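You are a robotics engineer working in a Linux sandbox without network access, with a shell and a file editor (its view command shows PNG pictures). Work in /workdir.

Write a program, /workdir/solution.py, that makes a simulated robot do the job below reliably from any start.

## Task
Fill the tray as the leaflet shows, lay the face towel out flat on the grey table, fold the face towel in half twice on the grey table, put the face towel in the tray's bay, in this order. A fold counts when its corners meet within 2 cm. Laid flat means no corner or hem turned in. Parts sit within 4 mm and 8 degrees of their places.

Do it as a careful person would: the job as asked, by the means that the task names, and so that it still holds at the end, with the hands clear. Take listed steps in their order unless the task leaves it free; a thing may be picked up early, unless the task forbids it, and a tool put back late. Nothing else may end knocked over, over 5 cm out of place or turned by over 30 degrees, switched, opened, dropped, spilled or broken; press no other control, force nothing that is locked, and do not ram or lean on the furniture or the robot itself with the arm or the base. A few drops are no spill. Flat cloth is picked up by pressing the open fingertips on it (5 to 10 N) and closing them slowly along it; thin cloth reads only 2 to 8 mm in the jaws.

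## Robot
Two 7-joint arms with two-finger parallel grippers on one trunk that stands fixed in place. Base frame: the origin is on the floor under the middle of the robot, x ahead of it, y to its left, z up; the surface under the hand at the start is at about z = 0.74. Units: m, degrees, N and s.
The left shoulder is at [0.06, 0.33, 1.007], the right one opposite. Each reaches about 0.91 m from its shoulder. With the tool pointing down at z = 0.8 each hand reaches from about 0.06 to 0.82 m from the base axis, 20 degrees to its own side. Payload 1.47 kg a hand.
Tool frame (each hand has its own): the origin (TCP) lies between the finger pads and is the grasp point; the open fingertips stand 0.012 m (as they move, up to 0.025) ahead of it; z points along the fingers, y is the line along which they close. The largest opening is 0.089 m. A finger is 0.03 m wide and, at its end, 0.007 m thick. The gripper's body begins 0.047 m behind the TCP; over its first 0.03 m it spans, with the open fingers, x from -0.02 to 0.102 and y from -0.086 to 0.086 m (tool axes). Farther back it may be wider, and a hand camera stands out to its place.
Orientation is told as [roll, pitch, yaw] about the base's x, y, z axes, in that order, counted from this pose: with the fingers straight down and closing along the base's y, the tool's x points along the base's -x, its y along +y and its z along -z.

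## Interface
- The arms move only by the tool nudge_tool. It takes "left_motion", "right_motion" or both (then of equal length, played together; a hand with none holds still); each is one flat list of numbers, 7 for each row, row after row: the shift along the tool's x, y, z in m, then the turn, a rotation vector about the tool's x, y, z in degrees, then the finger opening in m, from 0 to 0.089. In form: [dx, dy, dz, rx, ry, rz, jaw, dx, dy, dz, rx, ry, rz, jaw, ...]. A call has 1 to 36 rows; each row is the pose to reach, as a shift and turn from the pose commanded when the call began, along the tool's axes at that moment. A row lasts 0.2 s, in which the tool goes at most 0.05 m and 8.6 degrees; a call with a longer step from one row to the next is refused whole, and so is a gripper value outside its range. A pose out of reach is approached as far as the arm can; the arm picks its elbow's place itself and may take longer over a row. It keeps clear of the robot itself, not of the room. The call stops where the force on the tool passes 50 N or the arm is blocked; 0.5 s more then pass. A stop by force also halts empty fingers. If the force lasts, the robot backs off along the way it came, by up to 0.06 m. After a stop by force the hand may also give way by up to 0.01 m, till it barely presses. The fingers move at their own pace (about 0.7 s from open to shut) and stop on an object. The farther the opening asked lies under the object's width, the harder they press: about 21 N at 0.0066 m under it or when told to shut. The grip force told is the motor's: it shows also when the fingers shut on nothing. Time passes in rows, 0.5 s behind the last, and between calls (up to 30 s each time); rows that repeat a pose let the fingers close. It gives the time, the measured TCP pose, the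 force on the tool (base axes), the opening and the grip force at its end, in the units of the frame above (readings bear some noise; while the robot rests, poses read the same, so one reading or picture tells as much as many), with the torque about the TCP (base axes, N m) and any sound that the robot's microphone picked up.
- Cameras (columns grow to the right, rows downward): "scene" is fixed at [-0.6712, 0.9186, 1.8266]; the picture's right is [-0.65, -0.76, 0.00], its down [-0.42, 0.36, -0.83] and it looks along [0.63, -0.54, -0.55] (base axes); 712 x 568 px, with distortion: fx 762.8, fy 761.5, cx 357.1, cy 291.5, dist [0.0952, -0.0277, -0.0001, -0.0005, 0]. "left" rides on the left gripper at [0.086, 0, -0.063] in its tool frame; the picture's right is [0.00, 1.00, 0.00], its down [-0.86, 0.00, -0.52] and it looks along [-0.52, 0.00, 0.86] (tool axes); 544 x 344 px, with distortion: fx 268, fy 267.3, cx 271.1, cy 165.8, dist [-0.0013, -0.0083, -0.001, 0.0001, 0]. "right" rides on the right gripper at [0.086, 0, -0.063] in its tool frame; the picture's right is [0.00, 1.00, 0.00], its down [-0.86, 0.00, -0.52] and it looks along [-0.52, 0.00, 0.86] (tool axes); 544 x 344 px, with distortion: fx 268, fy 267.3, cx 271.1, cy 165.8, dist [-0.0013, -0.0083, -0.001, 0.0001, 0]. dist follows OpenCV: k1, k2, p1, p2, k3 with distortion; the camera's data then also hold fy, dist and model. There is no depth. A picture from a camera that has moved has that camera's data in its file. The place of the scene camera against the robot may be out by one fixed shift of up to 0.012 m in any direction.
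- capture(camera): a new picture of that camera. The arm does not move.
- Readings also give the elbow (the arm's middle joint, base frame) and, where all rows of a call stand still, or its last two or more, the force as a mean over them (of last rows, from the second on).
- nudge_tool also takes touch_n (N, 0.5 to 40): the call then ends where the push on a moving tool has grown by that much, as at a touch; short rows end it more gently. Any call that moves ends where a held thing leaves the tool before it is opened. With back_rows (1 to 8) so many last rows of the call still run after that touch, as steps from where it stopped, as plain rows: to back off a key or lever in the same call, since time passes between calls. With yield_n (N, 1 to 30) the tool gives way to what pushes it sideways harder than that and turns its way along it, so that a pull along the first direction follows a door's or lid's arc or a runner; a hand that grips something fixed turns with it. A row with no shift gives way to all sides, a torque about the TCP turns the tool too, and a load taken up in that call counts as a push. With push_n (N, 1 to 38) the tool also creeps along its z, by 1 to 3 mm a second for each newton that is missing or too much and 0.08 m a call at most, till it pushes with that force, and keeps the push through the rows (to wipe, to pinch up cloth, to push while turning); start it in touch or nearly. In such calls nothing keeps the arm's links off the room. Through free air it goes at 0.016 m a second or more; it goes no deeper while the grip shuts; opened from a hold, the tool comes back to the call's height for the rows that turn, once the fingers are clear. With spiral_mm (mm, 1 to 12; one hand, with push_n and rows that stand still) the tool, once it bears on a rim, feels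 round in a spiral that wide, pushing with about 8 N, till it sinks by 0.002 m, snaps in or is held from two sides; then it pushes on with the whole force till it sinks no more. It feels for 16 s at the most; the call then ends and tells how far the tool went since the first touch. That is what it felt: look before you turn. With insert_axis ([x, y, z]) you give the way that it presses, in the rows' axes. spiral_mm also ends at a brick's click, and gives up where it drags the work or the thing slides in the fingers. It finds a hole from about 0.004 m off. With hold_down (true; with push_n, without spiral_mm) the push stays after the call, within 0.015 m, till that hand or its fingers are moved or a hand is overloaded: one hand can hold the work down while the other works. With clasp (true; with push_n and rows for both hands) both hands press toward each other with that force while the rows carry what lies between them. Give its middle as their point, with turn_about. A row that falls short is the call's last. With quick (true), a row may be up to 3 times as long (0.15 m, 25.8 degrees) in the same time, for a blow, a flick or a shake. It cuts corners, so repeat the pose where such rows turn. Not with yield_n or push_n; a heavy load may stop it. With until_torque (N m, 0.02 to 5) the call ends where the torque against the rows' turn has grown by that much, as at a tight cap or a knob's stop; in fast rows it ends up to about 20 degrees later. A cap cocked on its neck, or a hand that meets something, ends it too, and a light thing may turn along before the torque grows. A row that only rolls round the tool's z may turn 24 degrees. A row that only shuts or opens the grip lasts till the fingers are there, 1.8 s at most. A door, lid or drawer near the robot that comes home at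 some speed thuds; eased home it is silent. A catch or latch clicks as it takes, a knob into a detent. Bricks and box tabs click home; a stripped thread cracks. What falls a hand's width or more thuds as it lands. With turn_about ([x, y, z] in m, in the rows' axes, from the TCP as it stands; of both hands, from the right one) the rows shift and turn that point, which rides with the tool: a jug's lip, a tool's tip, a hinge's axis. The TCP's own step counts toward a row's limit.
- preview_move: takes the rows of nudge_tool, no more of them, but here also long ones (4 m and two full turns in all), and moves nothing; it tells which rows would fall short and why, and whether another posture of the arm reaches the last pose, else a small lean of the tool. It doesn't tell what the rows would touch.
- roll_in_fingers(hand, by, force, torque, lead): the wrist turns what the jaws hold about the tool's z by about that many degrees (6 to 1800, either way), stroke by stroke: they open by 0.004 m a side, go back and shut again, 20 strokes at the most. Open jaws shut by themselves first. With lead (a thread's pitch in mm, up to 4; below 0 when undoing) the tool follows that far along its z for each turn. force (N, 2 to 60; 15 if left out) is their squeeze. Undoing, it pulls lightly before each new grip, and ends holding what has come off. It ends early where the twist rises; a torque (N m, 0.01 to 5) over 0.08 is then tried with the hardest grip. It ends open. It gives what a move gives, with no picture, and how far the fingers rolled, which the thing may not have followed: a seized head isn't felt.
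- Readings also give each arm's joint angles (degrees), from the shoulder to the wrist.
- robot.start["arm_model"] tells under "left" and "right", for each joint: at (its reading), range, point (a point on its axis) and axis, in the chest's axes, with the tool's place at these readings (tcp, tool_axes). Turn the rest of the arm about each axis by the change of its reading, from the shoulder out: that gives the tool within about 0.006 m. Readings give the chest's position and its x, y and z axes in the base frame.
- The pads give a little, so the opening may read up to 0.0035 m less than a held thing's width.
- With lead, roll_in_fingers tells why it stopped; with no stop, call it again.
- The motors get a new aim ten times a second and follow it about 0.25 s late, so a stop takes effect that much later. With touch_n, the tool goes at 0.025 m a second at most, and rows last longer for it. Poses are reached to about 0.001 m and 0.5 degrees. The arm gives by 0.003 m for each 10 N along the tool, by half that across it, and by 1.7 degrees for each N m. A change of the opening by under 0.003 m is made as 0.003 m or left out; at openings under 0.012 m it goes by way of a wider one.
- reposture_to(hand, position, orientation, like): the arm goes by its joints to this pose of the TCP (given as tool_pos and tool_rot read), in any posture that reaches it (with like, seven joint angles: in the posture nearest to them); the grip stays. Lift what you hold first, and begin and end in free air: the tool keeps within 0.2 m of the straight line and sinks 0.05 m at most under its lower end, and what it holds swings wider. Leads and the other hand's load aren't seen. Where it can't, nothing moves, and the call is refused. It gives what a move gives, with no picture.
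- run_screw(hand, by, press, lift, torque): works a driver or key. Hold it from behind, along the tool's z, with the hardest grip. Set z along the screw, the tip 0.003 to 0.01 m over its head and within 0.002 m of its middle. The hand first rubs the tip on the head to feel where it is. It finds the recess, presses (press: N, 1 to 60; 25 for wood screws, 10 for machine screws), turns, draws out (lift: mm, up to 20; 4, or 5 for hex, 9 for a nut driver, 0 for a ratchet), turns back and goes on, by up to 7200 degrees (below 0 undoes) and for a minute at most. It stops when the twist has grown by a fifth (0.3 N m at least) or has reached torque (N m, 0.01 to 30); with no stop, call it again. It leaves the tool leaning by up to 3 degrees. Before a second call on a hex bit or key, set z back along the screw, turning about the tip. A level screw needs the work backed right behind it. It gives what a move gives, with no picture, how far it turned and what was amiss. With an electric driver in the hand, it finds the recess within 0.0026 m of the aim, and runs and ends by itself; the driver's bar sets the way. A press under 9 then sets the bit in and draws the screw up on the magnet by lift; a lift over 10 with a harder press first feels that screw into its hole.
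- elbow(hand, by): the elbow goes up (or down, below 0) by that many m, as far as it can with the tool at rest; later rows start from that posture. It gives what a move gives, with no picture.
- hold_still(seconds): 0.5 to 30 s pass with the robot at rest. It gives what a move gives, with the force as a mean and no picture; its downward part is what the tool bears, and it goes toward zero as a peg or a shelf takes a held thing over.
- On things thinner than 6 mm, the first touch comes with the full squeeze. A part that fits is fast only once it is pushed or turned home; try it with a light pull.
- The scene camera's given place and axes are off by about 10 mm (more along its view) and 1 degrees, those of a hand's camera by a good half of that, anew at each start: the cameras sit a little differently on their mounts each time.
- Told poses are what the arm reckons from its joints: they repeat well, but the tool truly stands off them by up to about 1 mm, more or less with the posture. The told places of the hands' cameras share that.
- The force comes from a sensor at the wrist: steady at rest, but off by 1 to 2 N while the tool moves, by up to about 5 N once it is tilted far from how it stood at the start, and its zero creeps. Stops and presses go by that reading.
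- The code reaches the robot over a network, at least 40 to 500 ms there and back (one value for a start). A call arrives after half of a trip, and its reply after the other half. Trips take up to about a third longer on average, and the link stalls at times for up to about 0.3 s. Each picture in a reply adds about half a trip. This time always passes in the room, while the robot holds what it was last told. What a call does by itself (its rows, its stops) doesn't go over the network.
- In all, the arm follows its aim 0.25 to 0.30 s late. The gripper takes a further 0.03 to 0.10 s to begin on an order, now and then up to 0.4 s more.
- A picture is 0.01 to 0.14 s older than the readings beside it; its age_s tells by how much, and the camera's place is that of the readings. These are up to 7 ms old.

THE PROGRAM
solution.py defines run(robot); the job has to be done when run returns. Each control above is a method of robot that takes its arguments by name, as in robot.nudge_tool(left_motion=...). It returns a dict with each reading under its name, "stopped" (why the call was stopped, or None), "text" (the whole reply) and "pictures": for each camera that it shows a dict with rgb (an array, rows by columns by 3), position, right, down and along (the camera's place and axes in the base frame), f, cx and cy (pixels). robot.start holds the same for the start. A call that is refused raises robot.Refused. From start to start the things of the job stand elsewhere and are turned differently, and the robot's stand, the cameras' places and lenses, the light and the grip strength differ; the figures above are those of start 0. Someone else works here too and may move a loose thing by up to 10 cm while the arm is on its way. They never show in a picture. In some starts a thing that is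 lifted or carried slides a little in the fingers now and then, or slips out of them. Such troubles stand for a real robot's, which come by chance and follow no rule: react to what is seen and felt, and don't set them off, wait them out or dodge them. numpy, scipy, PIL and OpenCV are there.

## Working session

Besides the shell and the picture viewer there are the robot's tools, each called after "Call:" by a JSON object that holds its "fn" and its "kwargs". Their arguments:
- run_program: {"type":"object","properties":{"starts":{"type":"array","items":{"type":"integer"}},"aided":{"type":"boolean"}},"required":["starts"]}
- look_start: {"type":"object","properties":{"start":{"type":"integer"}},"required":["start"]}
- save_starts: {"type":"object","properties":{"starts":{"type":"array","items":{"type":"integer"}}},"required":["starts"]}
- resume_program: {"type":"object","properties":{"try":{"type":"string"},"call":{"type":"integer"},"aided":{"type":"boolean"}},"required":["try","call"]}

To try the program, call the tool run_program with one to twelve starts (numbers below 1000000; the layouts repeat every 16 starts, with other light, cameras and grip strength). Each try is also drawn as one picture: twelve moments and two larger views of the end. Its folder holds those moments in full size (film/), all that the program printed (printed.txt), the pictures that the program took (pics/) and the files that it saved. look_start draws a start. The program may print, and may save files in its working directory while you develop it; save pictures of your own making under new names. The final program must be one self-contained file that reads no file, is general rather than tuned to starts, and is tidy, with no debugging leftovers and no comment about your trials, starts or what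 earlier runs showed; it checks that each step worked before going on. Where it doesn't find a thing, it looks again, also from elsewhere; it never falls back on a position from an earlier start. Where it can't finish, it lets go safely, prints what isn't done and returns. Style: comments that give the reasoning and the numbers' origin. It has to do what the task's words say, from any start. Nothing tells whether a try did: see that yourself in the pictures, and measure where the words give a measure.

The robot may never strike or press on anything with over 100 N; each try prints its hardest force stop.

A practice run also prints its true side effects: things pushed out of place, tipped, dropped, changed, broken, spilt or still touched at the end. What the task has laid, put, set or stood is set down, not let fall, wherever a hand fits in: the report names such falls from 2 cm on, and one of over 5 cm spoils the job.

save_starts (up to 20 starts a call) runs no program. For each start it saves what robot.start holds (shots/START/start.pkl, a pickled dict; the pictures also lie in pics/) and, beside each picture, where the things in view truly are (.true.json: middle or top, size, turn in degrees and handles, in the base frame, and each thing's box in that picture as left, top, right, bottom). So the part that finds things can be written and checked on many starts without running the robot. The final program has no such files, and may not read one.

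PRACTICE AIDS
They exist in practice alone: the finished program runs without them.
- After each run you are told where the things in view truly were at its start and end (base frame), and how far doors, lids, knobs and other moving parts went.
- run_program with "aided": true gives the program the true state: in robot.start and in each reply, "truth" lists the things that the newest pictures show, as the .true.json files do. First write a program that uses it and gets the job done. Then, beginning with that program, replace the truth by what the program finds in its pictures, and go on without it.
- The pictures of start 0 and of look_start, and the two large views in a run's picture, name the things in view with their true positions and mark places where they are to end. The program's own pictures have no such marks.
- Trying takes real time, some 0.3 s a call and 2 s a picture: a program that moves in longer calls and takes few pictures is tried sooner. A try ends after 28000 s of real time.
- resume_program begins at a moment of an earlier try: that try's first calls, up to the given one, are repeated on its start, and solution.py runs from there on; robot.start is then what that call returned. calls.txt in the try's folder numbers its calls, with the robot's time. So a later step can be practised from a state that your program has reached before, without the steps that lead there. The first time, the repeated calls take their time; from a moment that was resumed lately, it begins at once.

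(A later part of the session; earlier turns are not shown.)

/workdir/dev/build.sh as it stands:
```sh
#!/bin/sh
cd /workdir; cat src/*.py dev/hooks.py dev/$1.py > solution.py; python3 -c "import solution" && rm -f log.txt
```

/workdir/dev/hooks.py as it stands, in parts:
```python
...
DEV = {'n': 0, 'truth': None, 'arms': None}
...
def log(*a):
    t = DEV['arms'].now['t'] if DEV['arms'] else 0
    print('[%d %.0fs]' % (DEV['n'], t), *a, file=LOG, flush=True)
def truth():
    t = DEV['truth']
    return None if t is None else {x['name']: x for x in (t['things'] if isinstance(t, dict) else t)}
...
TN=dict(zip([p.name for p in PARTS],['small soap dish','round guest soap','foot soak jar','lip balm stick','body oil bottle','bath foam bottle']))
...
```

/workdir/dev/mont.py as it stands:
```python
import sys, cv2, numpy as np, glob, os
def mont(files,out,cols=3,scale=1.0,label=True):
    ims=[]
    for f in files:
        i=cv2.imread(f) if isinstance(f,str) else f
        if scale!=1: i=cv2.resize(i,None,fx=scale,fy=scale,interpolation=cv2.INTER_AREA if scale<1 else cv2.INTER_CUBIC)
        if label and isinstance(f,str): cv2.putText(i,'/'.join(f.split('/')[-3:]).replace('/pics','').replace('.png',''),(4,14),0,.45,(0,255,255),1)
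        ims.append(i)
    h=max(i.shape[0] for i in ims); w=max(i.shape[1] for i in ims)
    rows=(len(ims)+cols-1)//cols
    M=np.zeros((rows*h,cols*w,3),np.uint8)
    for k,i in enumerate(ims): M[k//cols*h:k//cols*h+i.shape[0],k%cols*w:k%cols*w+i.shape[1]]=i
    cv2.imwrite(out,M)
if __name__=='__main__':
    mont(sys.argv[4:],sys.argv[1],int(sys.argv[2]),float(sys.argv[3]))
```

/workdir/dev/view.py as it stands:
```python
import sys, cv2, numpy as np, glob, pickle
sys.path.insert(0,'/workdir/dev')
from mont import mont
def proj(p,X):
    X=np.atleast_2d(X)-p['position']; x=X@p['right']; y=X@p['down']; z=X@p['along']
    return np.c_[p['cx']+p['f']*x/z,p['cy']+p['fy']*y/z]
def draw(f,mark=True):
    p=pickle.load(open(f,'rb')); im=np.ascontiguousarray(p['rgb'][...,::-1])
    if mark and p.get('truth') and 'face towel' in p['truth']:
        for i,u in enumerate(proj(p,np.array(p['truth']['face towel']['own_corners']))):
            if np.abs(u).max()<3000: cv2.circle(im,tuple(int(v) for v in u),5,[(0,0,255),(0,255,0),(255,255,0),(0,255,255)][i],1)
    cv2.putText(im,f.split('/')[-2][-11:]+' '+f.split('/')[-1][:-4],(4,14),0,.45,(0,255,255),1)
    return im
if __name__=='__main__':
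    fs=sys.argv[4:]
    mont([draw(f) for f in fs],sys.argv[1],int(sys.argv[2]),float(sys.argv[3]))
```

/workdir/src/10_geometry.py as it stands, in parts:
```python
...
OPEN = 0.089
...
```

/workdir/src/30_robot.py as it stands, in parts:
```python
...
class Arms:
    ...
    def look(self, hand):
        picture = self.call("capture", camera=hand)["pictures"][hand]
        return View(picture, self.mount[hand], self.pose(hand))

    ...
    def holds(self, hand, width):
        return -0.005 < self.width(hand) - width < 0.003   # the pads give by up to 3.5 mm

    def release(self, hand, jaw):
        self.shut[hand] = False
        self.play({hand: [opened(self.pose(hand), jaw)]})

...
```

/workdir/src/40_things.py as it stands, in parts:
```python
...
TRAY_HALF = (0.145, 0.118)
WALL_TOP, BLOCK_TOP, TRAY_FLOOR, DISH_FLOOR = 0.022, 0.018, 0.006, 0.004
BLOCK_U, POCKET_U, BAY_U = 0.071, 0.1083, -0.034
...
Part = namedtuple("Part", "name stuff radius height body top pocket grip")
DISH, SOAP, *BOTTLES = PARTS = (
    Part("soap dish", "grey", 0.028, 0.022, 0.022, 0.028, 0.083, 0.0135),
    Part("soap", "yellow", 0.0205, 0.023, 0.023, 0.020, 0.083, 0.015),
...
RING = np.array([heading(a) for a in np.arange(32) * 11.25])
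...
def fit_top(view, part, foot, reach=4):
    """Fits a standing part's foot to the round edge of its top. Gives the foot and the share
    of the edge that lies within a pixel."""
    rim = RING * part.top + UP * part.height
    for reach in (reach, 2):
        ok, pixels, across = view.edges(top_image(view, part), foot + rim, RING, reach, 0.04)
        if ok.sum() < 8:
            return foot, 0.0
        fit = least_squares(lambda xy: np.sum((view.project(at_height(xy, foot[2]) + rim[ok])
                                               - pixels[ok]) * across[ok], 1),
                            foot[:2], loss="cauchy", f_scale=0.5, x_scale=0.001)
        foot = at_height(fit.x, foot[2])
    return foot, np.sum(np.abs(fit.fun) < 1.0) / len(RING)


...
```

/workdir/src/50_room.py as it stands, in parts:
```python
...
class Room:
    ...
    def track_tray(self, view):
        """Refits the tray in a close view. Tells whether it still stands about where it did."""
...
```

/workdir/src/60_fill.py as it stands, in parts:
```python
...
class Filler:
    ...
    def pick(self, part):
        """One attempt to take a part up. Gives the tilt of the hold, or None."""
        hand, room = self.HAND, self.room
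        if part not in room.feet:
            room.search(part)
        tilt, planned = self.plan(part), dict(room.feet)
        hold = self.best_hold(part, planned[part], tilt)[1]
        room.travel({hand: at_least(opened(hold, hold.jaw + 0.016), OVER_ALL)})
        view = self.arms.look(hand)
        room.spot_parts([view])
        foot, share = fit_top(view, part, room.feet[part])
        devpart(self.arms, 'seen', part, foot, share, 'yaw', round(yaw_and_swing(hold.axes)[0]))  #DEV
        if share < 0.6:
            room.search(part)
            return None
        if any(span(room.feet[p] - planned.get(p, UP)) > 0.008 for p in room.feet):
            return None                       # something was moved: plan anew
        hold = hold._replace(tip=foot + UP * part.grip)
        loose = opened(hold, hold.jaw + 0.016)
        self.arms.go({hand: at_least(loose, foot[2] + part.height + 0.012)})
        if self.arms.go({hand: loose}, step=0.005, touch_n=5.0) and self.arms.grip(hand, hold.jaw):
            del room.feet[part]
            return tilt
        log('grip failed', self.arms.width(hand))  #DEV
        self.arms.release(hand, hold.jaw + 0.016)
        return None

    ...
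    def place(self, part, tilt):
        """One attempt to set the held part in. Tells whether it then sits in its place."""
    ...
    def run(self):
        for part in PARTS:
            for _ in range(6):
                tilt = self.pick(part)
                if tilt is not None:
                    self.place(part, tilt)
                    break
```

View /workdir/tmp/m.png

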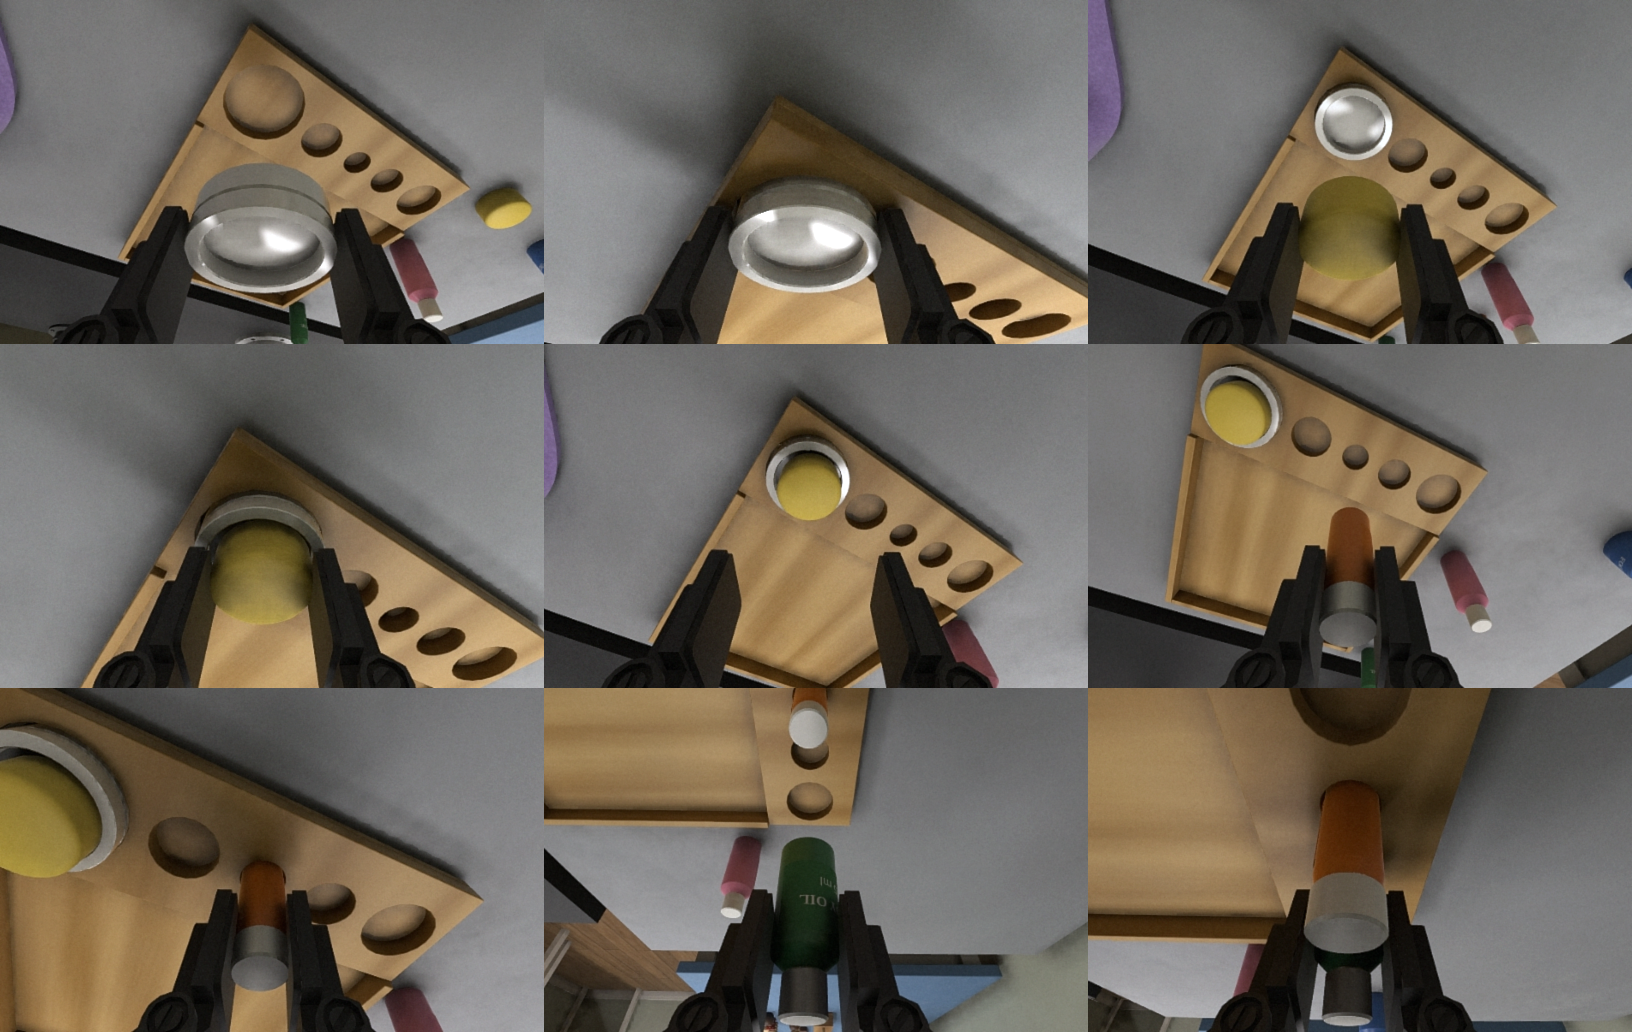

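```bash
cd /workdir; python3 - <<'EOF'
s=open('/workdir/src/40_things.py').read()
s=s.replace("0.022, 0.018, 0.006, 0.004","0.022, 0.018, 0.006, 0.0135")
a=s.index('    Part("soap dish"'); b=s.index('PLAY =')
s=s[:a]+'''    Part("soap dish", "grey", 0.028, 0.0225, 0.0225, 0.028, 0.083, 0.0135),
    Part("soap", "yellow", 0.0205, 0.0215, 0.0215, 0.0203, 0.083, 0.011),
    Part("foot soak jar", "blue", 0.019, 0.052, 0.040, 0.0168, -0.092, 0.022),
    Part("lip balm", "orange", 0.010, 0.0623, 0.049, 0.0098, -0.010, 0.034),
    Part("body oil", "green", 0.013, 0.0723, 0.056, 0.0078, -0.047, 0.036),
    Part("bath foam", "pink", 0.015, 0.085, 0.066, 0.0088, 0.029, 0.045))
'''+s[b:]
s=s.replace("np.sum(np.abs(fit.fun) < 1.0) / len(RING)","np.sum(np.abs(fit.fun) < 1.3) / len(RING)")
open('/workdir/src/40_things.py','w').write(s)
s=open('/workdir/src/60_fill.py').read()
s=s.replace("""        view = self.arms.look(hand)
        room.track_tray(view)
""","""        view = self.arms.look(hand)
        if not self.arms.holds(hand, hold.jaw):
            log('LOST', part.name, truth().get(TN[part.name]))  #DEV
            self.arms.release(hand, OPEN)
            return False
        if not room.track_tray(view):
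            log('TRAY MOVED', truth().get('guest tray'))  #DEV
""")
s=s.replace("""                if tilt is not None:
                    self.place(part, tilt)
                    break
""","""                if tilt is not None and (self.place(part, tilt) or part in self.room.feet):
                    break
""")
open('/workdir/src/60_fill.py','w').write(s)
EOF
dev/build.sh e11
```

```text
(no output)
```

Call:
{"fn": "run_program", "kwargs": {"starts": [1,2,3,4,5,7,8,9,10,11,13,15], "aided": true}}

```text
start 1: the program ran to its end; ended at 190 s after 112 calls; force stops 0; side effects: none; picture: runs/013_start1/film.png
truly, at the start (base frame, m): small soap dish middle [0.73, -0.233, 0.751], turned 152.0 degrees; bath foam bottle middle [0.642, -0.333, 0.782], turned -134.0 degrees; lip balm stick middle [0.431, -0.398, 0.771], turned -15.0 degrees; body oil bottle middle [0.346, -0.281, 0.776], turned -133.0 degrees; foot soak jar middle [0.454, -0.317, 0.766], turned -40.0 degrees; round guest soap middle [0.371, -0.397, 0.751], turned 55.0 degrees; face towel middle [0.505, 0.151, 0.761], its own corners [[0.489, 0.205, 0.743], [0.401, 0.146, 0.743], [0.629, 0.029, 0.753], [0.518, 0.242, 0.783]], 31% lying open; grey table top [0.62, 0.109, 0.74], turned 90.0 degrees; tray's bay top [0.411, -0.117, 0.746], turned 90.0 degrees; guest tray middle [0.445, -0.116, 0.751], turned -90.0 degrees; leaflet middle [0.806, 0.139, 0.873], turned -97.0 degrees
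truly, at the end (base frame, m): small soap dish middle [0.553, -0.032, 0.757], turned -180.0 degrees; bath foam bottle middle [0.699, -0.386, 0.755], turned -133.0 degrees; lip balm stick middle [0.554, -0.125, 0.777], turned 18.0 degrees; body oil bottle middle [0.552, -0.162, 0.782], turned -53.0 degrees; foot soak jar middle [0.554, -0.207, 0.772], turned -28.0 degrees; round guest soap middle [0.554, -0.031, 0.771], turned 98.0 degrees; face towel middle [0.505, 0.151, 0.761], its own corners [[0.489, 0.205, 0.743], [0.401, 0.146, 0.743], [0.629, 0.029, 0.753], [0.518, 0.242, 0.783]], 31% lying open; grey table top [0.62, 0.109, 0.74], turned 90.0 degrees; tray's bay top [0.411, -0.116, 0.746], turned 90.0 degrees; guest tray middle [0.445, -0.116, 0.751], turned -90.0 degrees
UNFINISHED the bath foam was not found standing on the table

start 2: the program ran to its end; ended at 202 s after 106 calls; force stops 0; side effects: none; picture: runs/013_start2/film.png
truly, at the start (base frame, m): small soap dish middle [0.514, -0.401, 0.751], turned 129.0 degrees; bath foam bottle middle [0.452, -0.537, 0.782], turned -12.0 degrees; lip balm stick middle [0.512, -0.47, 0.771], turned 152.0 degrees; body oil bottle middle [0.387, -0.453, 0.776], turned 102.0 degrees; foot soak jar middle [0.742, -0.279, 0.766], turned -107.0 degrees; round guest soap middle [0.381, -0.379, 0.751], turned -74.0 degrees; face towel middle [0.498, 0.092, 0.761], its own corners [[0.476, 0.124, 0.743], [0.392, 0.055, 0.743], [0.601, -0.023, 0.743], [0.494, 0.173, 0.786]], 35% lying open; grey table top [0.67, 0.009, 0.74], turned 90.0 degrees; tray's bay top [0.461, -0.216, 0.746], turned 90.0 degrees; guest tray middle [0.495, -0.216, 0.751], turned -90.0 degrees; leaflet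 middle [0.803, 0.013, 0.873], turned -96.0 degrees
truly, at the end (base frame, m): small soap dish middle [0.603, -0.133, 0.757], turned -172.0 degrees; bath foam bottle middle [0.603, -0.187, 0.788], turned 91.0 degrees; lip balm stick middle [0.603, -0.226, 0.777], turned 179.0 degrees; body oil bottle middle [0.604, -0.265, 0.782], turned -150.0 degrees; foot soak jar middle [0.603, -0.309, 0.772], turned -118.0 degrees; round guest soap middle [0.604, -0.133, 0.771], turned -58.0 degrees; face towel middle [0.498, 0.092, 0.761], its own corners [[0.476, 0.124, 0.743], [0.392, 0.055, 0.743], [0.601, -0.023, 0.743], [0.494, 0.173, 0.786]], 35% lying open; grey table top [0.67, 0.009, 0.74], turned 90.0 degrees; tray's bay top [0.461, -0.216, 0.746], turned 90.0 degrees; guest tray middle [0.495, -0.216, 0.751], turned -90.0 degrees; leaflet middle [0.803, 0.013, 0.873], turned -96.0 degrees

start 3: the program ran to its end; ended at 155 s after 98 calls; force stops 0; side effects: none; picture: runs/013_start3/film.png
truly, at the start (base frame, m): small soap dish middle [0.587, -0.301, 0.751], turned -178.0 degrees; bath foam bottle middle [0.421, -0.366, 0.782], turned -103.0 degrees; lip balm stick middle [0.506, -0.355, 0.771], turned -40.0 degrees; body oil bottle middle [0.549, -0.449, 0.776], turned -22.0 degrees; foot soak jar middle [0.459, -0.302, 0.766], turned -82.0 degrees; round guest soap middle [0.642, -0.393, 0.751], turned 115.0 degrees; face towel middle [0.582, 0.253, 0.758], its own corners [[0.542, 0.292, 0.743], [0.472, 0.217, 0.743], [0.719, 0.157, 0.743], [0.587, 0.359, 0.747]], 43% lying open; grey table top [0.67, 0.109, 0.74], turned 90.0 degrees; tray's bay top [0.461, -0.116, 0.746], turned 90.0 degrees; guest tray middle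 [0.495, -0.116, 0.751], turned -90.0 degrees
truly, at the end (base frame, m): small soap dish middle [0.603, -0.033, 0.757], turned -152.0 degrees; bath foam bottle middle [0.603, -0.086, 0.788], turned -24.0 degrees; lip balm stick middle [0.604, -0.126, 0.777], turned -17.0 degrees; body oil bottle middle [0.603, -0.163, 0.782], turned 79.0 degrees; foot soak jar middle [0.603, -0.208, 0.772], turned -73.0 degrees; round guest soap middle [0.604, -0.033, 0.771], turned 149.0 degrees; face towel middle [0.582, 0.253, 0.758], its own corners [[0.542, 0.292, 0.743], [0.472, 0.217, 0.743], [0.719, 0.157, 0.743], [0.587, 0.359, 0.747]], 43% lying open; grey table top [0.67, 0.109, 0.74], turned 90.0 degrees; tray's bay top [0.461, -0.116, 0.746], turned 90.0 degrees; guest tray middle [0.495, -0.116, 0.751], turned -90.0 degrees; leaflet middle [0.858, 0.014, 0.873], turned -85.0 degrees

start 4: the program ran to its end; ended at 210 s after 100 calls; force stops 0; side effects: none; picture: runs/013_start4/film.png
truly, at the start (base frame, m): small soap dish middle [0.347, -0.463, 0.751], turned -158.0 degrees; bath foam bottle middle [0.471, -0.324, 0.782], turned 50.0 degrees; lip balm stick middle [0.635, -0.459, 0.771], turned -105.0 degrees; body oil bottle middle [0.744, -0.301, 0.776], turned 115.0 degrees; foot soak jar middle [0.396, -0.385, 0.766], turned -176.0 degrees; round guest soap middle [0.582, -0.417, 0.751], turned 75.0 degrees; face towel middle [0.489, 0.144, 0.758], its own corners [[0.453, 0.208, 0.743], [0.371, 0.123, 0.743], [0.61, 0.029, 0.743], [0.518, 0.266, 0.745]], 43% lying open; grey table top [0.62, 0.059, 0.74], turned 90.0 degrees; tray's bay top [0.411, -0.167, 0.746], turned 90.0 degrees; guest tray middle [0.445, -0.166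, 0.751], turned -90.0 degrees
truly, at the end (base frame, m): small soap dish middle [0.553, -0.08, 0.757], turned -106.0 degrees; bath foam bottle middle [0.552, -0.134, 0.788], turned 117.0 degrees; lip balm stick middle [0.553, -0.173, 0.777], turned -74.0 degrees; body oil bottle middle [0.553, -0.21, 0.782], turned -163.0 degrees; foot soak jar middle [0.554, -0.255, 0.772], turned -157.0 degrees; round guest soap middle [0.551, -0.08, 0.771], turned 112.0 degrees; face towel middle [0.489, 0.144, 0.758], its own corners [[0.453, 0.208, 0.743], [0.371, 0.123, 0.743], [0.61, 0.029, 0.743], [0.518, 0.266, 0.745]], 43% lying open; grey table top [0.62, 0.059, 0.74], turned 90.0 degrees; tray's bay top [0.411, -0.164, 0.746], turned 90.0 degrees; guest tray middle [0.445, -0.164, 0.751], turned -90.0 degrees; leaflet middle [0.783, 0.049, 0.873], turned -94.0 degrees

start 5: the program ran to its end; ended at 152 s after 98 calls; force stops 0; side effects: none; picture: runs/013_start5/film.png
truly, at the start (base frame, m): small soap dish middle [0.572, -0.426, 0.751], turned 164.0 degrees; bath foam bottle middle [0.472, -0.332, 0.782], turned 48.0 degrees; lip balm stick middle [0.327, -0.393, 0.771], turned -20.0 degrees; body oil bottle middle [0.333, -0.324, 0.776], turned 46.0 degrees; foot soak jar middle [0.409, -0.408, 0.766], turned -118.0 degrees; round guest soap middle [0.687, -0.378, 0.751], turned -31.0 degrees; face towel middle [0.446, 0.145, 0.759], its own corners [[0.426, 0.199, 0.743], [0.335, 0.137, 0.743], [0.584, 0.068, 0.743], [0.45, 0.254, 0.752]], 40% lying open; grey table top [0.62, 0.059, 0.74], turned 90.0 degrees; tray's bay top [0.411, -0.167, 0.746], turned 90.0 degrees; guest tray middle [0.445, -0.166, 0.751], turned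 -90.0 degrees
truly, at the end (base frame, m): small soap dish middle [0.553, -0.085, 0.757], turned -159.0 degrees; bath foam bottle middle [0.555, -0.139, 0.788], turned 119.0 degrees; lip balm stick middle [0.554, -0.178, 0.777], turned 9.0 degrees; body oil bottle middle [0.554, -0.215, 0.782], turned 128.0 degrees; foot soak jar middle [0.554, -0.26, 0.772], turned -97.0 degrees; round guest soap middle [0.554, -0.086, 0.771], turned 0.0 degrees; face towel middle [0.446, 0.145, 0.759], its own corners [[0.426, 0.199, 0.743], [0.335, 0.137, 0.743], [0.584, 0.068, 0.743], [0.45, 0.254, 0.752]], 40% lying open; grey table top [0.62, 0.059, 0.74], turned 90.0 degrees; tray's bay top [0.412, -0.167, 0.746], turned 90.0 degrees; guest tray middle [0.446, -0.167, 0.751], turned -90.0 degrees; leaflet middle [0.775, 0.016, 0.873], turned -78.0 degrees

start 7: the program ran to its end; ended at 188 s after 98 calls; force stops 0; side effects: none; picture: runs/013_start7/film.png
truly, at the start (base frame, m): small soap dish middle [0.424, -0.503, 0.751], turned -169.0 degrees; bath foam bottle middle [0.48, -0.323, 0.782], turned -130.0 degrees; lip balm stick middle [0.423, -0.39, 0.771], turned -169.0 degrees; body oil bottle middle [0.723, -0.313, 0.776], turned -108.0 degrees; foot soak jar middle [0.69, -0.395, 0.766], turned 2.0 degrees; round guest soap middle [0.596, -0.454, 0.751], turned 25.0 degrees; face towel middle [0.612, 0.215, 0.758], its own corners [[0.515, 0.24, 0.743], [0.516, 0.151, 0.743], [0.772, 0.202, 0.743], [0.574, 0.317, 0.748]], 38% lying open; grey table top [0.72, 0.059, 0.74], turned 90.0 degrees; tray's bay top [0.511, -0.166, 0.746], turned 90.0 degrees; guest tray middle [0.545, -0.166, 0.751], turned -90.0 degrees
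truly, at the end (base frame, m): small soap dish middle [0.652, -0.083, 0.757], turned -120.0 degrees; bath foam bottle middle [0.653, -0.136, 0.788], turned -63.0 degrees; lip balm stick middle [0.652, -0.176, 0.777], turned -146.0 degrees; body oil bottle middle [0.652, -0.214, 0.782], turned -28.0 degrees; foot soak jar middle [0.652, -0.258, 0.772], turned 15.0 degrees; round guest soap middle [0.651, -0.084, 0.771], turned 61.0 degrees; face towel middle [0.612, 0.215, 0.758], its own corners [[0.515, 0.24, 0.743], [0.516, 0.151, 0.743], [0.772, 0.202, 0.743], [0.574, 0.317, 0.748]], 38% lying open; grey table top [0.72, 0.059, 0.74], turned 90.0 degrees; tray's bay top [0.511, -0.166, 0.746], turned 90.0 degrees; guest tray middle [0.545, -0.166, 0.751], turned -90.0 degrees; leaflet middle [0.918, -0.001, 0.873], turned -81.0 degrees

start 8: the program ran to its end; ended at 181 s after 98 calls; force stops 0; side effects: none; picture: runs/013_start8/film.png
truly, at the start (base frame, m): small soap dish middle [0.508, -0.367, 0.751], turned -76.0 degrees; bath foam bottle middle [0.632, -0.387, 0.782], turned 155.0 degrees; lip balm stick middle [0.434, -0.393, 0.771], turned -50.0 degrees; body oil bottle middle [0.822, -0.356, 0.776], turned 105.0 degrees; foot soak jar middle [0.596, -0.321, 0.766], turned 97.0 degrees; round guest soap middle [0.453, -0.487, 0.751], turned -165.0 degrees; face towel middle [0.535, 0.157, 0.762], its own corners [[0.508, 0.201, 0.743], [0.434, 0.127, 0.743], [0.673, 0.077, 0.743], [0.527, 0.235, 0.779]], 33% lying open; grey table top [0.72, 0.059, 0.74], turned 90.0 degrees; tray's bay top [0.511, -0.166, 0.746], turned 90.0 degrees
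truly, at the end (base frame, m): small soap dish middle [0.653, -0.083, 0.757], turned -59.0 degrees; bath foam bottle middle [0.654, -0.136, 0.788], turned -131.0 degrees; lip balm stick middle [0.653, -0.175, 0.777], turned -26.0 degrees; body oil bottle middle [0.653, -0.212, 0.782], turned -161.0 degrees; foot soak jar middle [0.653, -0.258, 0.772], turned 103.0 degrees; round guest soap middle [0.653, -0.083, 0.771], turned -121.0 degrees; face towel middle [0.535, 0.157, 0.762], its own corners [[0.508, 0.201, 0.743], [0.434, 0.127, 0.743], [0.673, 0.077, 0.743], [0.527, 0.235, 0.779]], 33% lying open; grey table top [0.72, 0.059, 0.74], turned 90.0 degrees; tray's bay top [0.511, -0.166, 0.746], turned 90.0 degrees; guest tray middle [0.545, -0.166, 0.751], turned -90.0 degrees; leaflet middle [0.904, 0.036, 0.873], turned -100.0 degrees

start 9: the program ran to its end; ended at 232 s after 117 calls; force stops 0; side effects: none; picture: runs/013_start9/film.png
truly, at the start (base frame, m): small soap dish middle [0.433, -0.368, 0.751], turned -77.0 degrees; bath foam bottle middle [0.602, -0.513, 0.782], turned -50.0 degrees; lip balm stick middle [0.594, -0.439, 0.771], turned -164.0 degrees; body oil bottle middle [0.72, -0.326, 0.776], turned -107.0 degrees; foot soak jar middle [0.854, -0.282, 0.766], turned 84.0 degrees; round guest soap middle [0.81, -0.409, 0.751], turned -161.0 degrees; face towel middle [0.631, 0.222, 0.758], its own corners [[0.612, 0.272, 0.743], [0.517, 0.215, 0.743], [0.751, 0.135, 0.753], [0.672, 0.331, 0.747]], 38% lying open; grey table top [0.72, 0.059, 0.74], turned 90.0 degrees; tray's bay top [0.511, -0.166, 0.746], turned 90.0 degrees; guest tray middle [0.545, -0.166, 0.751], turned -90.0 degrees
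truly, at the end (base frame, m): small soap dish middle [0.654, -0.082, 0.757], turned -49.0 degrees; bath foam bottle middle [0.673, -0.394, 0.755], turned 49.0 degrees; lip balm stick middle [0.654, -0.175, 0.777], turned -138.0 degrees; body oil bottle middle [0.653, -0.212, 0.782], turned -16.0 degrees; foot soak jar middle [0.653, -0.258, 0.772], turned 87.0 degrees; round guest soap middle [0.654, -0.082, 0.771], turned -132.0 degrees; face towel middle [0.631, 0.222, 0.758], its own corners [[0.612, 0.272, 0.743], [0.517, 0.215, 0.743], [0.751, 0.135, 0.753], [0.672, 0.331, 0.747]], 38% lying open; grey table top [0.72, 0.059, 0.74], turned 90.0 degrees; tray's bay top [0.511, -0.164, 0.746], turned 89.0 degrees; guest tray middle [0.545, -0.165, 0.751], turned -91.0 degrees; leaflet middle [0.888, 0.007, 0.873], turned -73.0 degrees
UNFINISHED the bath foam was not found standing on the table

start 10: the program ran to its end; ended at 191 s after 98 calls; force stops 0; side effects: none; picture: runs/013_start10/film.png
truly, at the start (base frame, m): small soap dish middle [0.359, -0.419, 0.751], turned 118.0 degrees; bath foam bottle middle [0.69, -0.374, 0.782], turned -109.0 degrees; lip balm stick middle [0.522, -0.485, 0.771], turned -151.0 degrees; body oil bottle middle [0.319, -0.318, 0.776], turned 76.0 degrees; foot soak jar middle [0.669, -0.308, 0.766], turned 68.0 degrees; round guest soap middle [0.61, -0.394, 0.751], turned 16.0 degrees; face towel middle [0.495, 0.142, 0.759], its own corners [[0.488, 0.19, 0.743], [0.385, 0.145, 0.743], [0.615, 0.031, 0.743], [0.543, 0.236, 0.744]], 40% lying open; grey table top [0.62, 0.059, 0.74], turned 90.0 degrees; tray's bay top [0.411, -0.167, 0.746], turned 90.0 degrees; guest tray middle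 [0.445, -0.166, 0.751], turned -90.0 degrees
truly, at the end (base frame, m): small soap dish middle [0.553, -0.083, 0.757], turned 162.0 degrees; bath foam bottle middle [0.554, -0.137, 0.788], turned -33.0 degrees; lip balm stick middle [0.553, -0.176, 0.777], turned -115.0 degrees; body oil bottle middle [0.554, -0.214, 0.782], turned 156.0 degrees; foot soak jar middle [0.554, -0.258, 0.772], turned 91.0 degrees; round guest soap middle [0.553, -0.083, 0.771], turned 59.0 degrees; face towel middle [0.495, 0.142, 0.759], its own corners [[0.488, 0.19, 0.743], [0.385, 0.145, 0.743], [0.615, 0.031, 0.743], [0.543, 0.236, 0.744]], 40% lying open; tray's bay top [0.411, -0.167, 0.746], turned 90.0 degrees; guest tray middle [0.445, -0.166, 0.751], turned -90.0 degrees; leaflet middle [0.786, 0.129, 0.873], turned -81.0 degrees

start 11: the program ran to its end; ended at 196 s after 99 calls; force stops 0; side effects: none; picture: runs/013_start11/film.png
truly, at the start (base frame, m): small soap dish middle [0.299, -0.304, 0.751], turned -4.0 degrees; bath foam bottle middle [0.335, -0.394, 0.782], turned 143.0 degrees; lip balm stick middle [0.627, -0.083, 0.771], turned 178.0 degrees; body oil bottle middle [0.41, -0.317, 0.776], turned 57.0 degrees; foot soak jar middle [0.539, -0.342, 0.766], turned 103.0 degrees; round guest soap middle [0.478, -0.281, 0.751], turned 174.0 degrees; face towel middle [0.488, 0.254, 0.761], its own corners [[0.442, 0.29, 0.743], [0.394, 0.183, 0.743], [0.649, 0.246, 0.743], [0.472, 0.362, 0.745]], 34% lying open; grey table top [0.62, 0.109, 0.74], turned 90.0 degrees; tray's bay top [0.411, -0.117, 0.746], turned 90.0 degrees; guest tray middle [0.445, -0.116, 0.751], turned -90.0 degrees; leaflet middle [0.813, 0.098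, 0.873], turned -101.0 degrees
truly, at the end (base frame, m): small soap dish middle [0.552, -0.032, 0.757], turned -10.0 degrees; bath foam bottle middle [0.554, -0.086, 0.788], turned -130.0 degrees; lip balm stick middle [0.554, -0.125, 0.777], turned 167.0 degrees; body oil bottle middle [0.553, -0.163, 0.782], turned 134.0 degrees; foot soak jar middle [0.553, -0.208, 0.772], turned 118.0 degrees; round guest soap middle [0.553, -0.031, 0.771], turned -152.0 degrees; face towel middle [0.488, 0.254, 0.761], its own corners [[0.442, 0.29, 0.743], [0.394, 0.183, 0.743], [0.649, 0.246, 0.743], [0.472, 0.362, 0.745]], 34% lying open; grey table top [0.62, 0.109, 0.74], turned 90.0 degrees; tray's bay top [0.411, -0.116, 0.746], turned 90.0 degrees; guest tray middle [0.445, -0.116, 0.751], turned -90.0 degrees; leaflet middle [0.813, 0.098, 0.873], turned -101.0 degrees

start 13: the program ran to its end; ended at 190 s after 100 calls; force stops 0; side effects: none; picture: runs/013_start13/film.png
truly, at the start (base frame, m): small soap dish middle [0.404, -0.351, 0.751], turned -65.0 degrees; bath foam bottle middle [0.773, -0.231, 0.782], turned -13.0 degrees; lip balm stick middle [0.595, -0.341, 0.771], turned -50.0 degrees; body oil bottle middle [0.779, -0.376, 0.776], turned 121.0 degrees; foot soak jar middle [0.426, -0.503, 0.766], turned 139.0 degrees; round guest soap middle [0.57, -0.437, 0.751], turned 33.0 degrees; face towel middle [0.575, 0.2, 0.758], its own corners [[0.561, 0.255, 0.743], [0.462, 0.224, 0.743], [0.676, 0.099, 0.744], [0.677, 0.279, 0.745]], 35% lying open; grey table top [0.67, 0.058, 0.74], turned 90.0 degrees; tray's bay top [0.461, -0.167, 0.746], turned 90.0 degrees; guest tray middle [0.495, -0.167, 0.751],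 turned -90.0 degrees; leaflet middle [0.864, 0.033, 0.873], turned -77.0 degrees
truly, at the end (base frame, m): small soap dish middle [0.609, -0.083, 0.757], turned -38.0 degrees; bath foam bottle middle [0.609, -0.137, 0.788], turned 59.0 degrees; lip balm stick middle [0.607, -0.177, 0.777], turned -33.0 degrees; body oil bottle middle [0.606, -0.213, 0.782], turned -154.0 degrees; foot soak jar middle [0.607, -0.258, 0.772], turned 171.0 degrees; round guest soap middle [0.608, -0.085, 0.771], turned 69.0 degrees; face towel middle [0.575, 0.2, 0.758], its own corners [[0.561, 0.255, 0.743], [0.462, 0.224, 0.743], [0.676, 0.099, 0.744], [0.677, 0.279, 0.745]], 35% lying open; grey table top [0.67, 0.058, 0.74], turned 90.0 degrees; tray's bay top [0.465, -0.165, 0.746], turned 89.0 degrees; guest tray middle [0.499, -0.165, 0.751], turned -91.0 degrees; leaflet middle [0.864, 0.033, 0.873], turned -77.0 degrees

start 15: the program ran to its end; ended at 171 s after 99 calls; force stops 0; side effects: none; picture: runs/013_start15/film.png
truly, at the start (base frame, m): small soap dish middle [0.478, -0.232, 0.751], turned -169.0 degrees; bath foam bottle middle [0.737, -0.329, 0.782], turned 107.0 degrees; lip balm stick middle [0.7, -0.274, 0.771], turned -161.0 degrees; body oil bottle middle [0.734, -0.127, 0.776], turned 38.0 degrees; foot soak jar middle [0.697, -0.428, 0.766], turned -167.0 degrees; round guest soap middle [0.54, -0.308, 0.751], turned -91.0 degrees; face towel middle [0.601, 0.304, 0.758], its own corners [[0.56, 0.377, 0.743], [0.485, 0.288, 0.743], [0.735, 0.198, 0.743], [0.623, 0.429, 0.744]], 42% lying open; grey table top [0.72, 0.159, 0.74], turned 90.0 degrees; tray's bay top [0.511, -0.066, 0.746], turned 90.0 degrees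; guest tray middle [0.545, -0.066, 0.751], turned -90.0 degrees; ball roller middle [0.52, -1.005, 0.758], turned -90.0 degrees
truly, at the end (base frame, m): small soap dish middle [0.657, 0.016, 0.757], turned -152.0 degrees; bath foam bottle middle [0.656, -0.036, 0.788], turned 174.0 degrees; lip balm stick middle [0.655, -0.076, 0.777], turned -143.0 degrees; body oil bottle middle [0.654, -0.112, 0.782], turned 102.0 degrees; foot soak jar middle [0.654, -0.159, 0.772], turned -139.0 degrees; round guest soap middle [0.656, 0.014, 0.771], turned -64.0 degrees; face towel middle [0.601, 0.304, 0.758], its own corners [[0.56, 0.377, 0.743], [0.485, 0.288, 0.743], [0.735, 0.198, 0.743], [0.623, 0.429, 0.744]], 42% lying open; grey table top [0.72, 0.159, 0.74], turned 90.0 degrees; tray's bay top [0.513, -0.064, 0.746], turned 89.0 degrees; guest tray middle [0.547, -0.064, 0.751], turned -91.0 degrees; leaflet middle [0.914, 0.1, 0.873], turned -100.0 degrees
```

```bash
cd /workdir; for s in 1 2 3 4 5 7 8 9 10 11 13 15; do echo "== $s"; grep -h "STOP\|TEXT\|LOST\|spiral\|MOVED\|grip f\|REFUSED" runs/013_start$s/log.txt | cut -c1-260; done; grep -h "touch" runs/013_start*/log.txt | awk '{print $6}' | tr -d ']' | sort -n | tr '\n' ' '; echo; grep -h "in hand" runs/013_start*/log.txt | sed 's/.*in hand//; s/\[[^]]*\] share [0-9.]* //; s/vs tip \[[^]]*\]//' | grep -v "tilt [01] " 
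```

```text
== 1
[25 54s] grip failed 0.0
[99 167s] STOP stopped in row 6 (right hand): the held thing left the tool; the commanded pose is now the measured one
[101 170s] LOST bath foam {'name': 'bath foam bottle', 'centre': [0.699, -0.386, 0.755], 'size': [0.03, 0.03, 0.085], 'yaw': -133.0, 'tilt': 90, 'foot_top_z': [0.739, 0.771]}
== 2
[38 84s] grip failed 0.0
== 3
== 4
[82 165s] STOP stopped in row 4 (right hand): it sank and bears again, or is held from two sides; the commanded pose is now the measured one
[82 165s] spiral [0.6, -1.3, -0.2] [-0.6, -0.4, 4.2] stopped in row 4 (right hand): it sank and bears again, or is held from two sides; the commanded pose is now the measured one
[96 205s] spiral [-0.4, 1.8, 2.6] [0.2, -0.7, 5.2] None
== 5
== 7
== 8
== 9
[56 126s] spiral [2.0, -0.5, -0.2] [-0.6, -0.1, 4.8] None
[83 173s] STOP stopped in row 4 (right hand): it sank and bears again, or is held from two sides; the commanded pose is now the measured one
[83 173s] spiral [-0.7, -3.0, -1.7] [-0.7, -0.4, 4.0] stopped in row 4 (right hand): it sank and bears again, or is held from two sides; the commanded pose is now the measured one
[93 189s] STOP stopped in row 12 (right hand): the held thing left the tool; the commanded pose is now the measured one
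[93 189s] TEXT heard: thud [-2.0, 21.3, 5.8, 96.3, -2.4, 62.5, -31.0]
[95 192s] LOST bath foam {'name': 'bath foam bottle', 'centre': [0.624, -0.354, 0.782], 'size': [0.03, 0.03, 0.085], 'yaw': -6.0, 'tilt': 0, 'foot_top_z': [0.74, 0.825]}
[104 208s] STOP stopped in row 4 (right hand): the held thing left the tool; the commanded pose is now the measured one
[106 211s] LOST bath foam {'name': 'bath foam bottle', 'centre': [0.673, -0.394, 0.755], 'size': [0.03, 0.03, 0.085], 'yaw': 49.0, 'tilt': 90, 'foot_top_z': [0.734, 0.776]}
== 10
== 11
[95 191s] STOP stopped in row 4 (right hand): it sank and bears again, or is held from two sides; the commanded pose is now the measured one
[95 191s] spiral [0.9, -0.9, 2.0] [-0.7, -0.2, 3.7] stopped in row 4 (right hand): it sank and bears again, or is held from two sides; the commanded pose is now the measured one
== 13
[69 131s] spiral [0.4, 0.7, -1.1] [0.1, -0.4, 5.4] None
[83 168s] spiral [-0.3, -0.4, -0.2] [0.2, -0.6, 5.0] None
== 15
[56 113s] spiral [0.6, -0.1, 1.7] [-0.2, 0.1, 5.2] None
-1.0 -0.9 -0.8 -0.8 -0.6 -0.5 -0.4 -0.3 -0.3 -0.3 -0.1 -0.1 -0.0 -0.0 0.0 0.0 0.1 0.1 0.1 0.1 0.1 0.1 0.1 0.1 0.2 0.2 0.3 0.4 0.4 0.4 0.5 0.5 0.5 0.5 0.5 0.5 0.6 0.6 0.6 0.6 0.7 0.7 0.7 0.7 0.8 0.8 0.9 0.9 0.9 1.0 1.0 1.0 1.0 1.0 1.2 1.2 1.4 1.6 1.7 2.1 2.2 2.7 8.5 9.2 9.3 9.7 10.6 11.2 12.9 13.0 
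```

```bash
cd /workdir; for s in 1 9; do grep -h -B3 -A2 "left the tool\|grip failed" runs/013_start$s/log.txt | cut -c1-200; done; for s in 4 9 11 13 15; do grep -h -B5 "spiral" runs/013_start$s/log.txt | grep "seen\|in hand\|touch"| cut -c1-180; done; grep -h "in hand" runs/013_start*/log.txt | sed 's/.*true-est//' | awk '{print $3,$5}' | tr -d ']' | sort -n | tr '\n' ';'; sed -n '90,106p' runs/013_start9/calls.txt | cut -c1-150
```

```text
[20 44s] tray [0.444, -0.116, 0.087] leaflet [0.707, 0.151, -7.0] {'soap dish': [0.729, -0.232, 0.74], 'soap': [0.371, -0.396, 0.74], 'foot soak jar': [0.453, -0.318, 0.74], 'lip balm': [0.431, -0.398
[20 44s] plan soap dish 0.015 0
[22 50s] seen soap dish [0.729, -0.233, 0.74] share 1.00 true-est [0.7, -0.4, -0.2] tilt 0 yaw -172
[25 54s] grip failed 0.0
[26 56s] plan soap dish 0.015 0
[28 58s] seen soap dish [0.801, -0.294, 0.74] share 0.84 true-est [-0.1, -0.5, -0.2] tilt 0 yaw -172
--
[93 156s] placed body oil [0.551, -0.161, 0.746] share 1.00 true-est [1.3, -0.6, -0.1] tilt 0 vs seat [-1.8, 1.0, 0.0]
[93 156s] plan bath foam 0.014 0
[95 160s] seen bath foam [0.641, -0.333, 0.74] share 0.97 true-est [1.0, 0.1, -0.5] tilt 0 yaw 180
[99 167s] STOP stopped in row 6 (right hand): the held thing left the tool; the commanded pose is now the measured one
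[101 170s] LOST bath foam {'name': 'bath foam bottle', 'centre': [0.699, -0.386, 0.755], 'size': [0.03, 0.03, 0.085], 'yaw': -133.0, 'tilt': 90, 'foot_top_z': [0.739, 0.771]}
[112 190s] UNFINISHED the bath foam was not found standing on the table
[87 176s] placed body oil [0.652, -0.213, 0.746] share 1.00 true-est [1.4, 0.6, -0.1] tilt 0 vs seat [-1.9, -1.0, 0.0]
[87 176s] plan bath foam 0.0138 0
[89 181s] seen bath foam [0.6, -0.512, 0.74] share 0.97 true-est [2.2, -1.3, -0.5] tilt 0 yaw 161
[93 189s] STOP stopped in row 12 (right hand): the held thing left the tool; the commanded pose is now the measured one
[93 189s] TEXT heard: thud [-2.0, 21.3, 5.8, 96.3, -2.4, 62.5, -31.0]
[95 192s] LOST bath foam {'name': 'bath foam bottle', 'centre': [0.624, -0.354, 0.782], 'size': [0.03, 0.03, 0.085], 'yaw': -6.0, 'tilt': 0, 'foot_top_z': [0.74, 0.825]}
[98 197s] plan bath foam 0.0138 0
[100 200s] seen bath foam [0.622, -0.353, 0.74] share 0.88 true-est [2.5, -0.6, -0.5] tilt 0 yaw 178
[104 208s] STOP stopped in row 4 (right hand): the held thing left the tool; the commanded pose is now the measured one
[106 211s] LOST bath foam {'name': 'bath foam bottle', 'centre': [0.673, -0.394, 0.755], 'size': [0.03, 0.03, 0.085], 'yaw': 49.0, 'tilt': 90, 'foot_top_z': [0.734, 0.776]}
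[117 232s] UNFINISHED the bath foam was not found standing on the table
[74 145s] seen body oil [0.743, -0.302, 0.74] share 1.00 true-est [1.3, 0.7, -0.1] tilt 0 yaw -178
[79 156s] in hand body oil [0.551, -0.213, 0.854] share 0.41 true-est [2.0, 2.3, 0.4] tilt 1 vs tip [-1.3, -1.2] width 0.0255 yaw -97
[81 160s] touch [0.0, 0.5, 10.6] [0.3, -0.1, 0.3]
[88 172s] seen bath foam [0.47, -0.324, 0.74] share 0.91 true-est [1.0, 0.5, -0.5] tilt 0 yaw -179
[93 182s] in hand bath foam [0.552, -0.133, 0.855] share 0.34 true-est [0.4, -2.3, -2.6] tilt 0 vs tip [3.8, -1.7] width 0.0297 yaw -109
[95 187s] touch [-1.0, -0.2, 13.0] [0.2, -0.3, -0.2]
[48 94s] seen foot soak jar [0.853, -0.281, 0.74] share 0.94 true-est [1.2, -1.0, 0.0] tilt 0 yaw -176
[53 103s] in hand foot soak jar [0.652, -0.258, 0.854] share 0.25 true-est [2.0, 0.1, 0.0] tilt 0 vs tip [0.4, 0.6] width 0.0372 yaw -173
[55 107s] touch [0.5, 0.1, 9.3] [-0.7, 0.0, -0.6]
[75 152s] seen body oil [0.718, -0.325, 0.74] share 0.97 true-est [1.6, -0.7, -0.1] tilt 0 yaw -180
[80 164s] in hand body oil [0.652, -0.215, 0.855] share 0.53 true-est [1.9, 4.7, 1.9] tilt 0 vs tip [-2.9, -1.4] width 0.0259 yaw -89
[82 168s] touch [0.5, -0.1, 9.2] [-0.3, -0.6, 0.3]
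[87 171s] seen bath foam [0.334, -0.394, 0.74] share 0.81 true-est [0.6, -0.1, -0.5] tilt 0 yaw 167
[92 182s] in hand bath foam [0.554, -0.083, 0.855] share 0.38 true-est [-1.2, -2.8, -2.2] tilt 0 vs tip [3.1, 0.2] width 0.0296 yaw -104
[94 187s] touch [-0.1, 0.7, 12.9] [0.0, 0.1, 0.3]
[61 102s] seen lip balm [0.597, -0.342, 0.74] share 1.00 true-est [-2.3, 0.6, -0.1] tilt 0 yaw 179
[66 110s] in hand lip balm [0.606, -0.177, 0.856] share 0.25 true-est [-1.2, 0.9, 0.3] tilt 1 vs tip [-0.2, -0.1] width 0.0196 yaw -164
[68 113s] touch [-0.0, 0.1, 8.5] [-0.2, 0.1, -0.2]
[75 137s] seen body oil [0.781, -0.376, 0.74] share 0.97 true-est [-2.0, 0.4, -0.1] tilt 0 yaw 176
[80 146s] in hand body oil [0.606, -0.214, 0.855] share 0.41 true-est [-0.8, 1.1, 0.0] tilt 0 vs tip [-0.7, 0.2] width 0.0259 yaw -98
[82 150s] touch [0.2, -0.1, 9.7] [-0.5, 0.3, 0.0]
[48 83s] seen foot soak jar [0.696, -0.428, 0.74] share 1.00 true-est [0.7, 0.4, 0.0] tilt 0 yaw 171
[53 92s] in hand foot soak jar [0.654, -0.16, 0.855] share 0.22 true-est [1.3, 1.3, -1.1] tilt 0 vs tip [-0.2, 1.4] width 0.0377 yaw -164
[55 95s] touch [0.2, -0.1, 11.2] [0.0, 0.3, -0.7]
-2.6 0;-2.2 0;-2.0 0;-1.7 1;-1.3 0;-1.2 1;-1.1 0;-1.1 0;-1.1 0;-1.0 0;-1.0 0;-0.9 1;-0.8 0;-0.8 0;-0.8 1;-0.7 0;-0.7 0;-0.6 0;-0.6 0;-0.6 0;-0.6 0;-0.5 0;-0.5 0;-0.5 0;-0.5 1;-0.5 1;-0.5 1;-0.5 1;-0.5 1;-0.3 0;-0.3 0;-0.3 1;-0.2 0;-0.2 1;-0.2 1;-0.2 1;-0.1 0;-0.1 0;-0.1 0;-0.0 1;0.0 0;0.0 0;0.0 0;0.0 0;0.0 0;0.1 1;0.2 1;0.2 1;0.3 0;0.3 0;0.3 1;0.3 1;0.4 0;0.4 0;0.4 1;0.5 0;0.5 0;0.5 1;0.7 0;0.7 1;0.8 0;0.8 0;0.8 1;0.9 0;1.0 0;1.1 0;1.3 0;1.3 1;1.4 1;1.9 0;90 182.2 s nudge_tool
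91 185.2 s nudge_tool
92 186.3 s nudge_tool
93 189.4 s nudge_tool
94 191.9 s nudge_tool
95 192.1 s capture
96 193.8 s nudge_tool
97 197.2 s nudge_tool
98 197.4 s capture
99 200.1 s nudge_tool
100 200.3 s capture
101 201.6 s nudge_tool
102 204.6 s nudge_tool
103 206.0 s nudge_tool
104 207.6 s nudge_tool
105 211.2 s nudge_tool
106 211.4 s capture
```

```bash
cd /workdir; ls runs/013_start1/p*.pkl | tail -12 | tr '\n' ' '; python3 dev/view.py tmp/m.png 3 0.8 runs/013_start1/p{022,027,101,104,106,110}_right.pkl runs/013_start9/p{095,106,109}_right.pkl
```

```text
runs/013_start1/p080_right.pkl runs/013_start1/p082_right.pkl runs/013_start1/p087_right.pkl runs/013_start1/p090_right.pkl runs/013_start1/p093_right.pkl runs/013_start1/p095_right.pkl runs/013_start1/p101_right.pkl runs/013_start1/p104_right.pkl runs/013_start1/p106_right.pkl runs/013_start1/p108_right.pkl runs/013_start1/p110_right.pkl runs/013_start1/p112_right.pkl Traceback (most recent call last):
  File "/workdir/dev/view.py", line 16, in <module>
    mont([draw(f) for f in fs],sys.argv[1],int(sys.argv[2]),float(sys.argv[3]))
          ~~~~^^^
  File "/workdir/dev/view.py", line 8, in draw
    p=pickle.load(open(f,'rb')); im=np.ascontiguousarray(p['rgb'][...,::-1])
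                  ~~~~^^^^^^^^
FileNotFoundError: [Errno 2] No such file or directory: 'runs/013_start1/p027_right.pkl'
```

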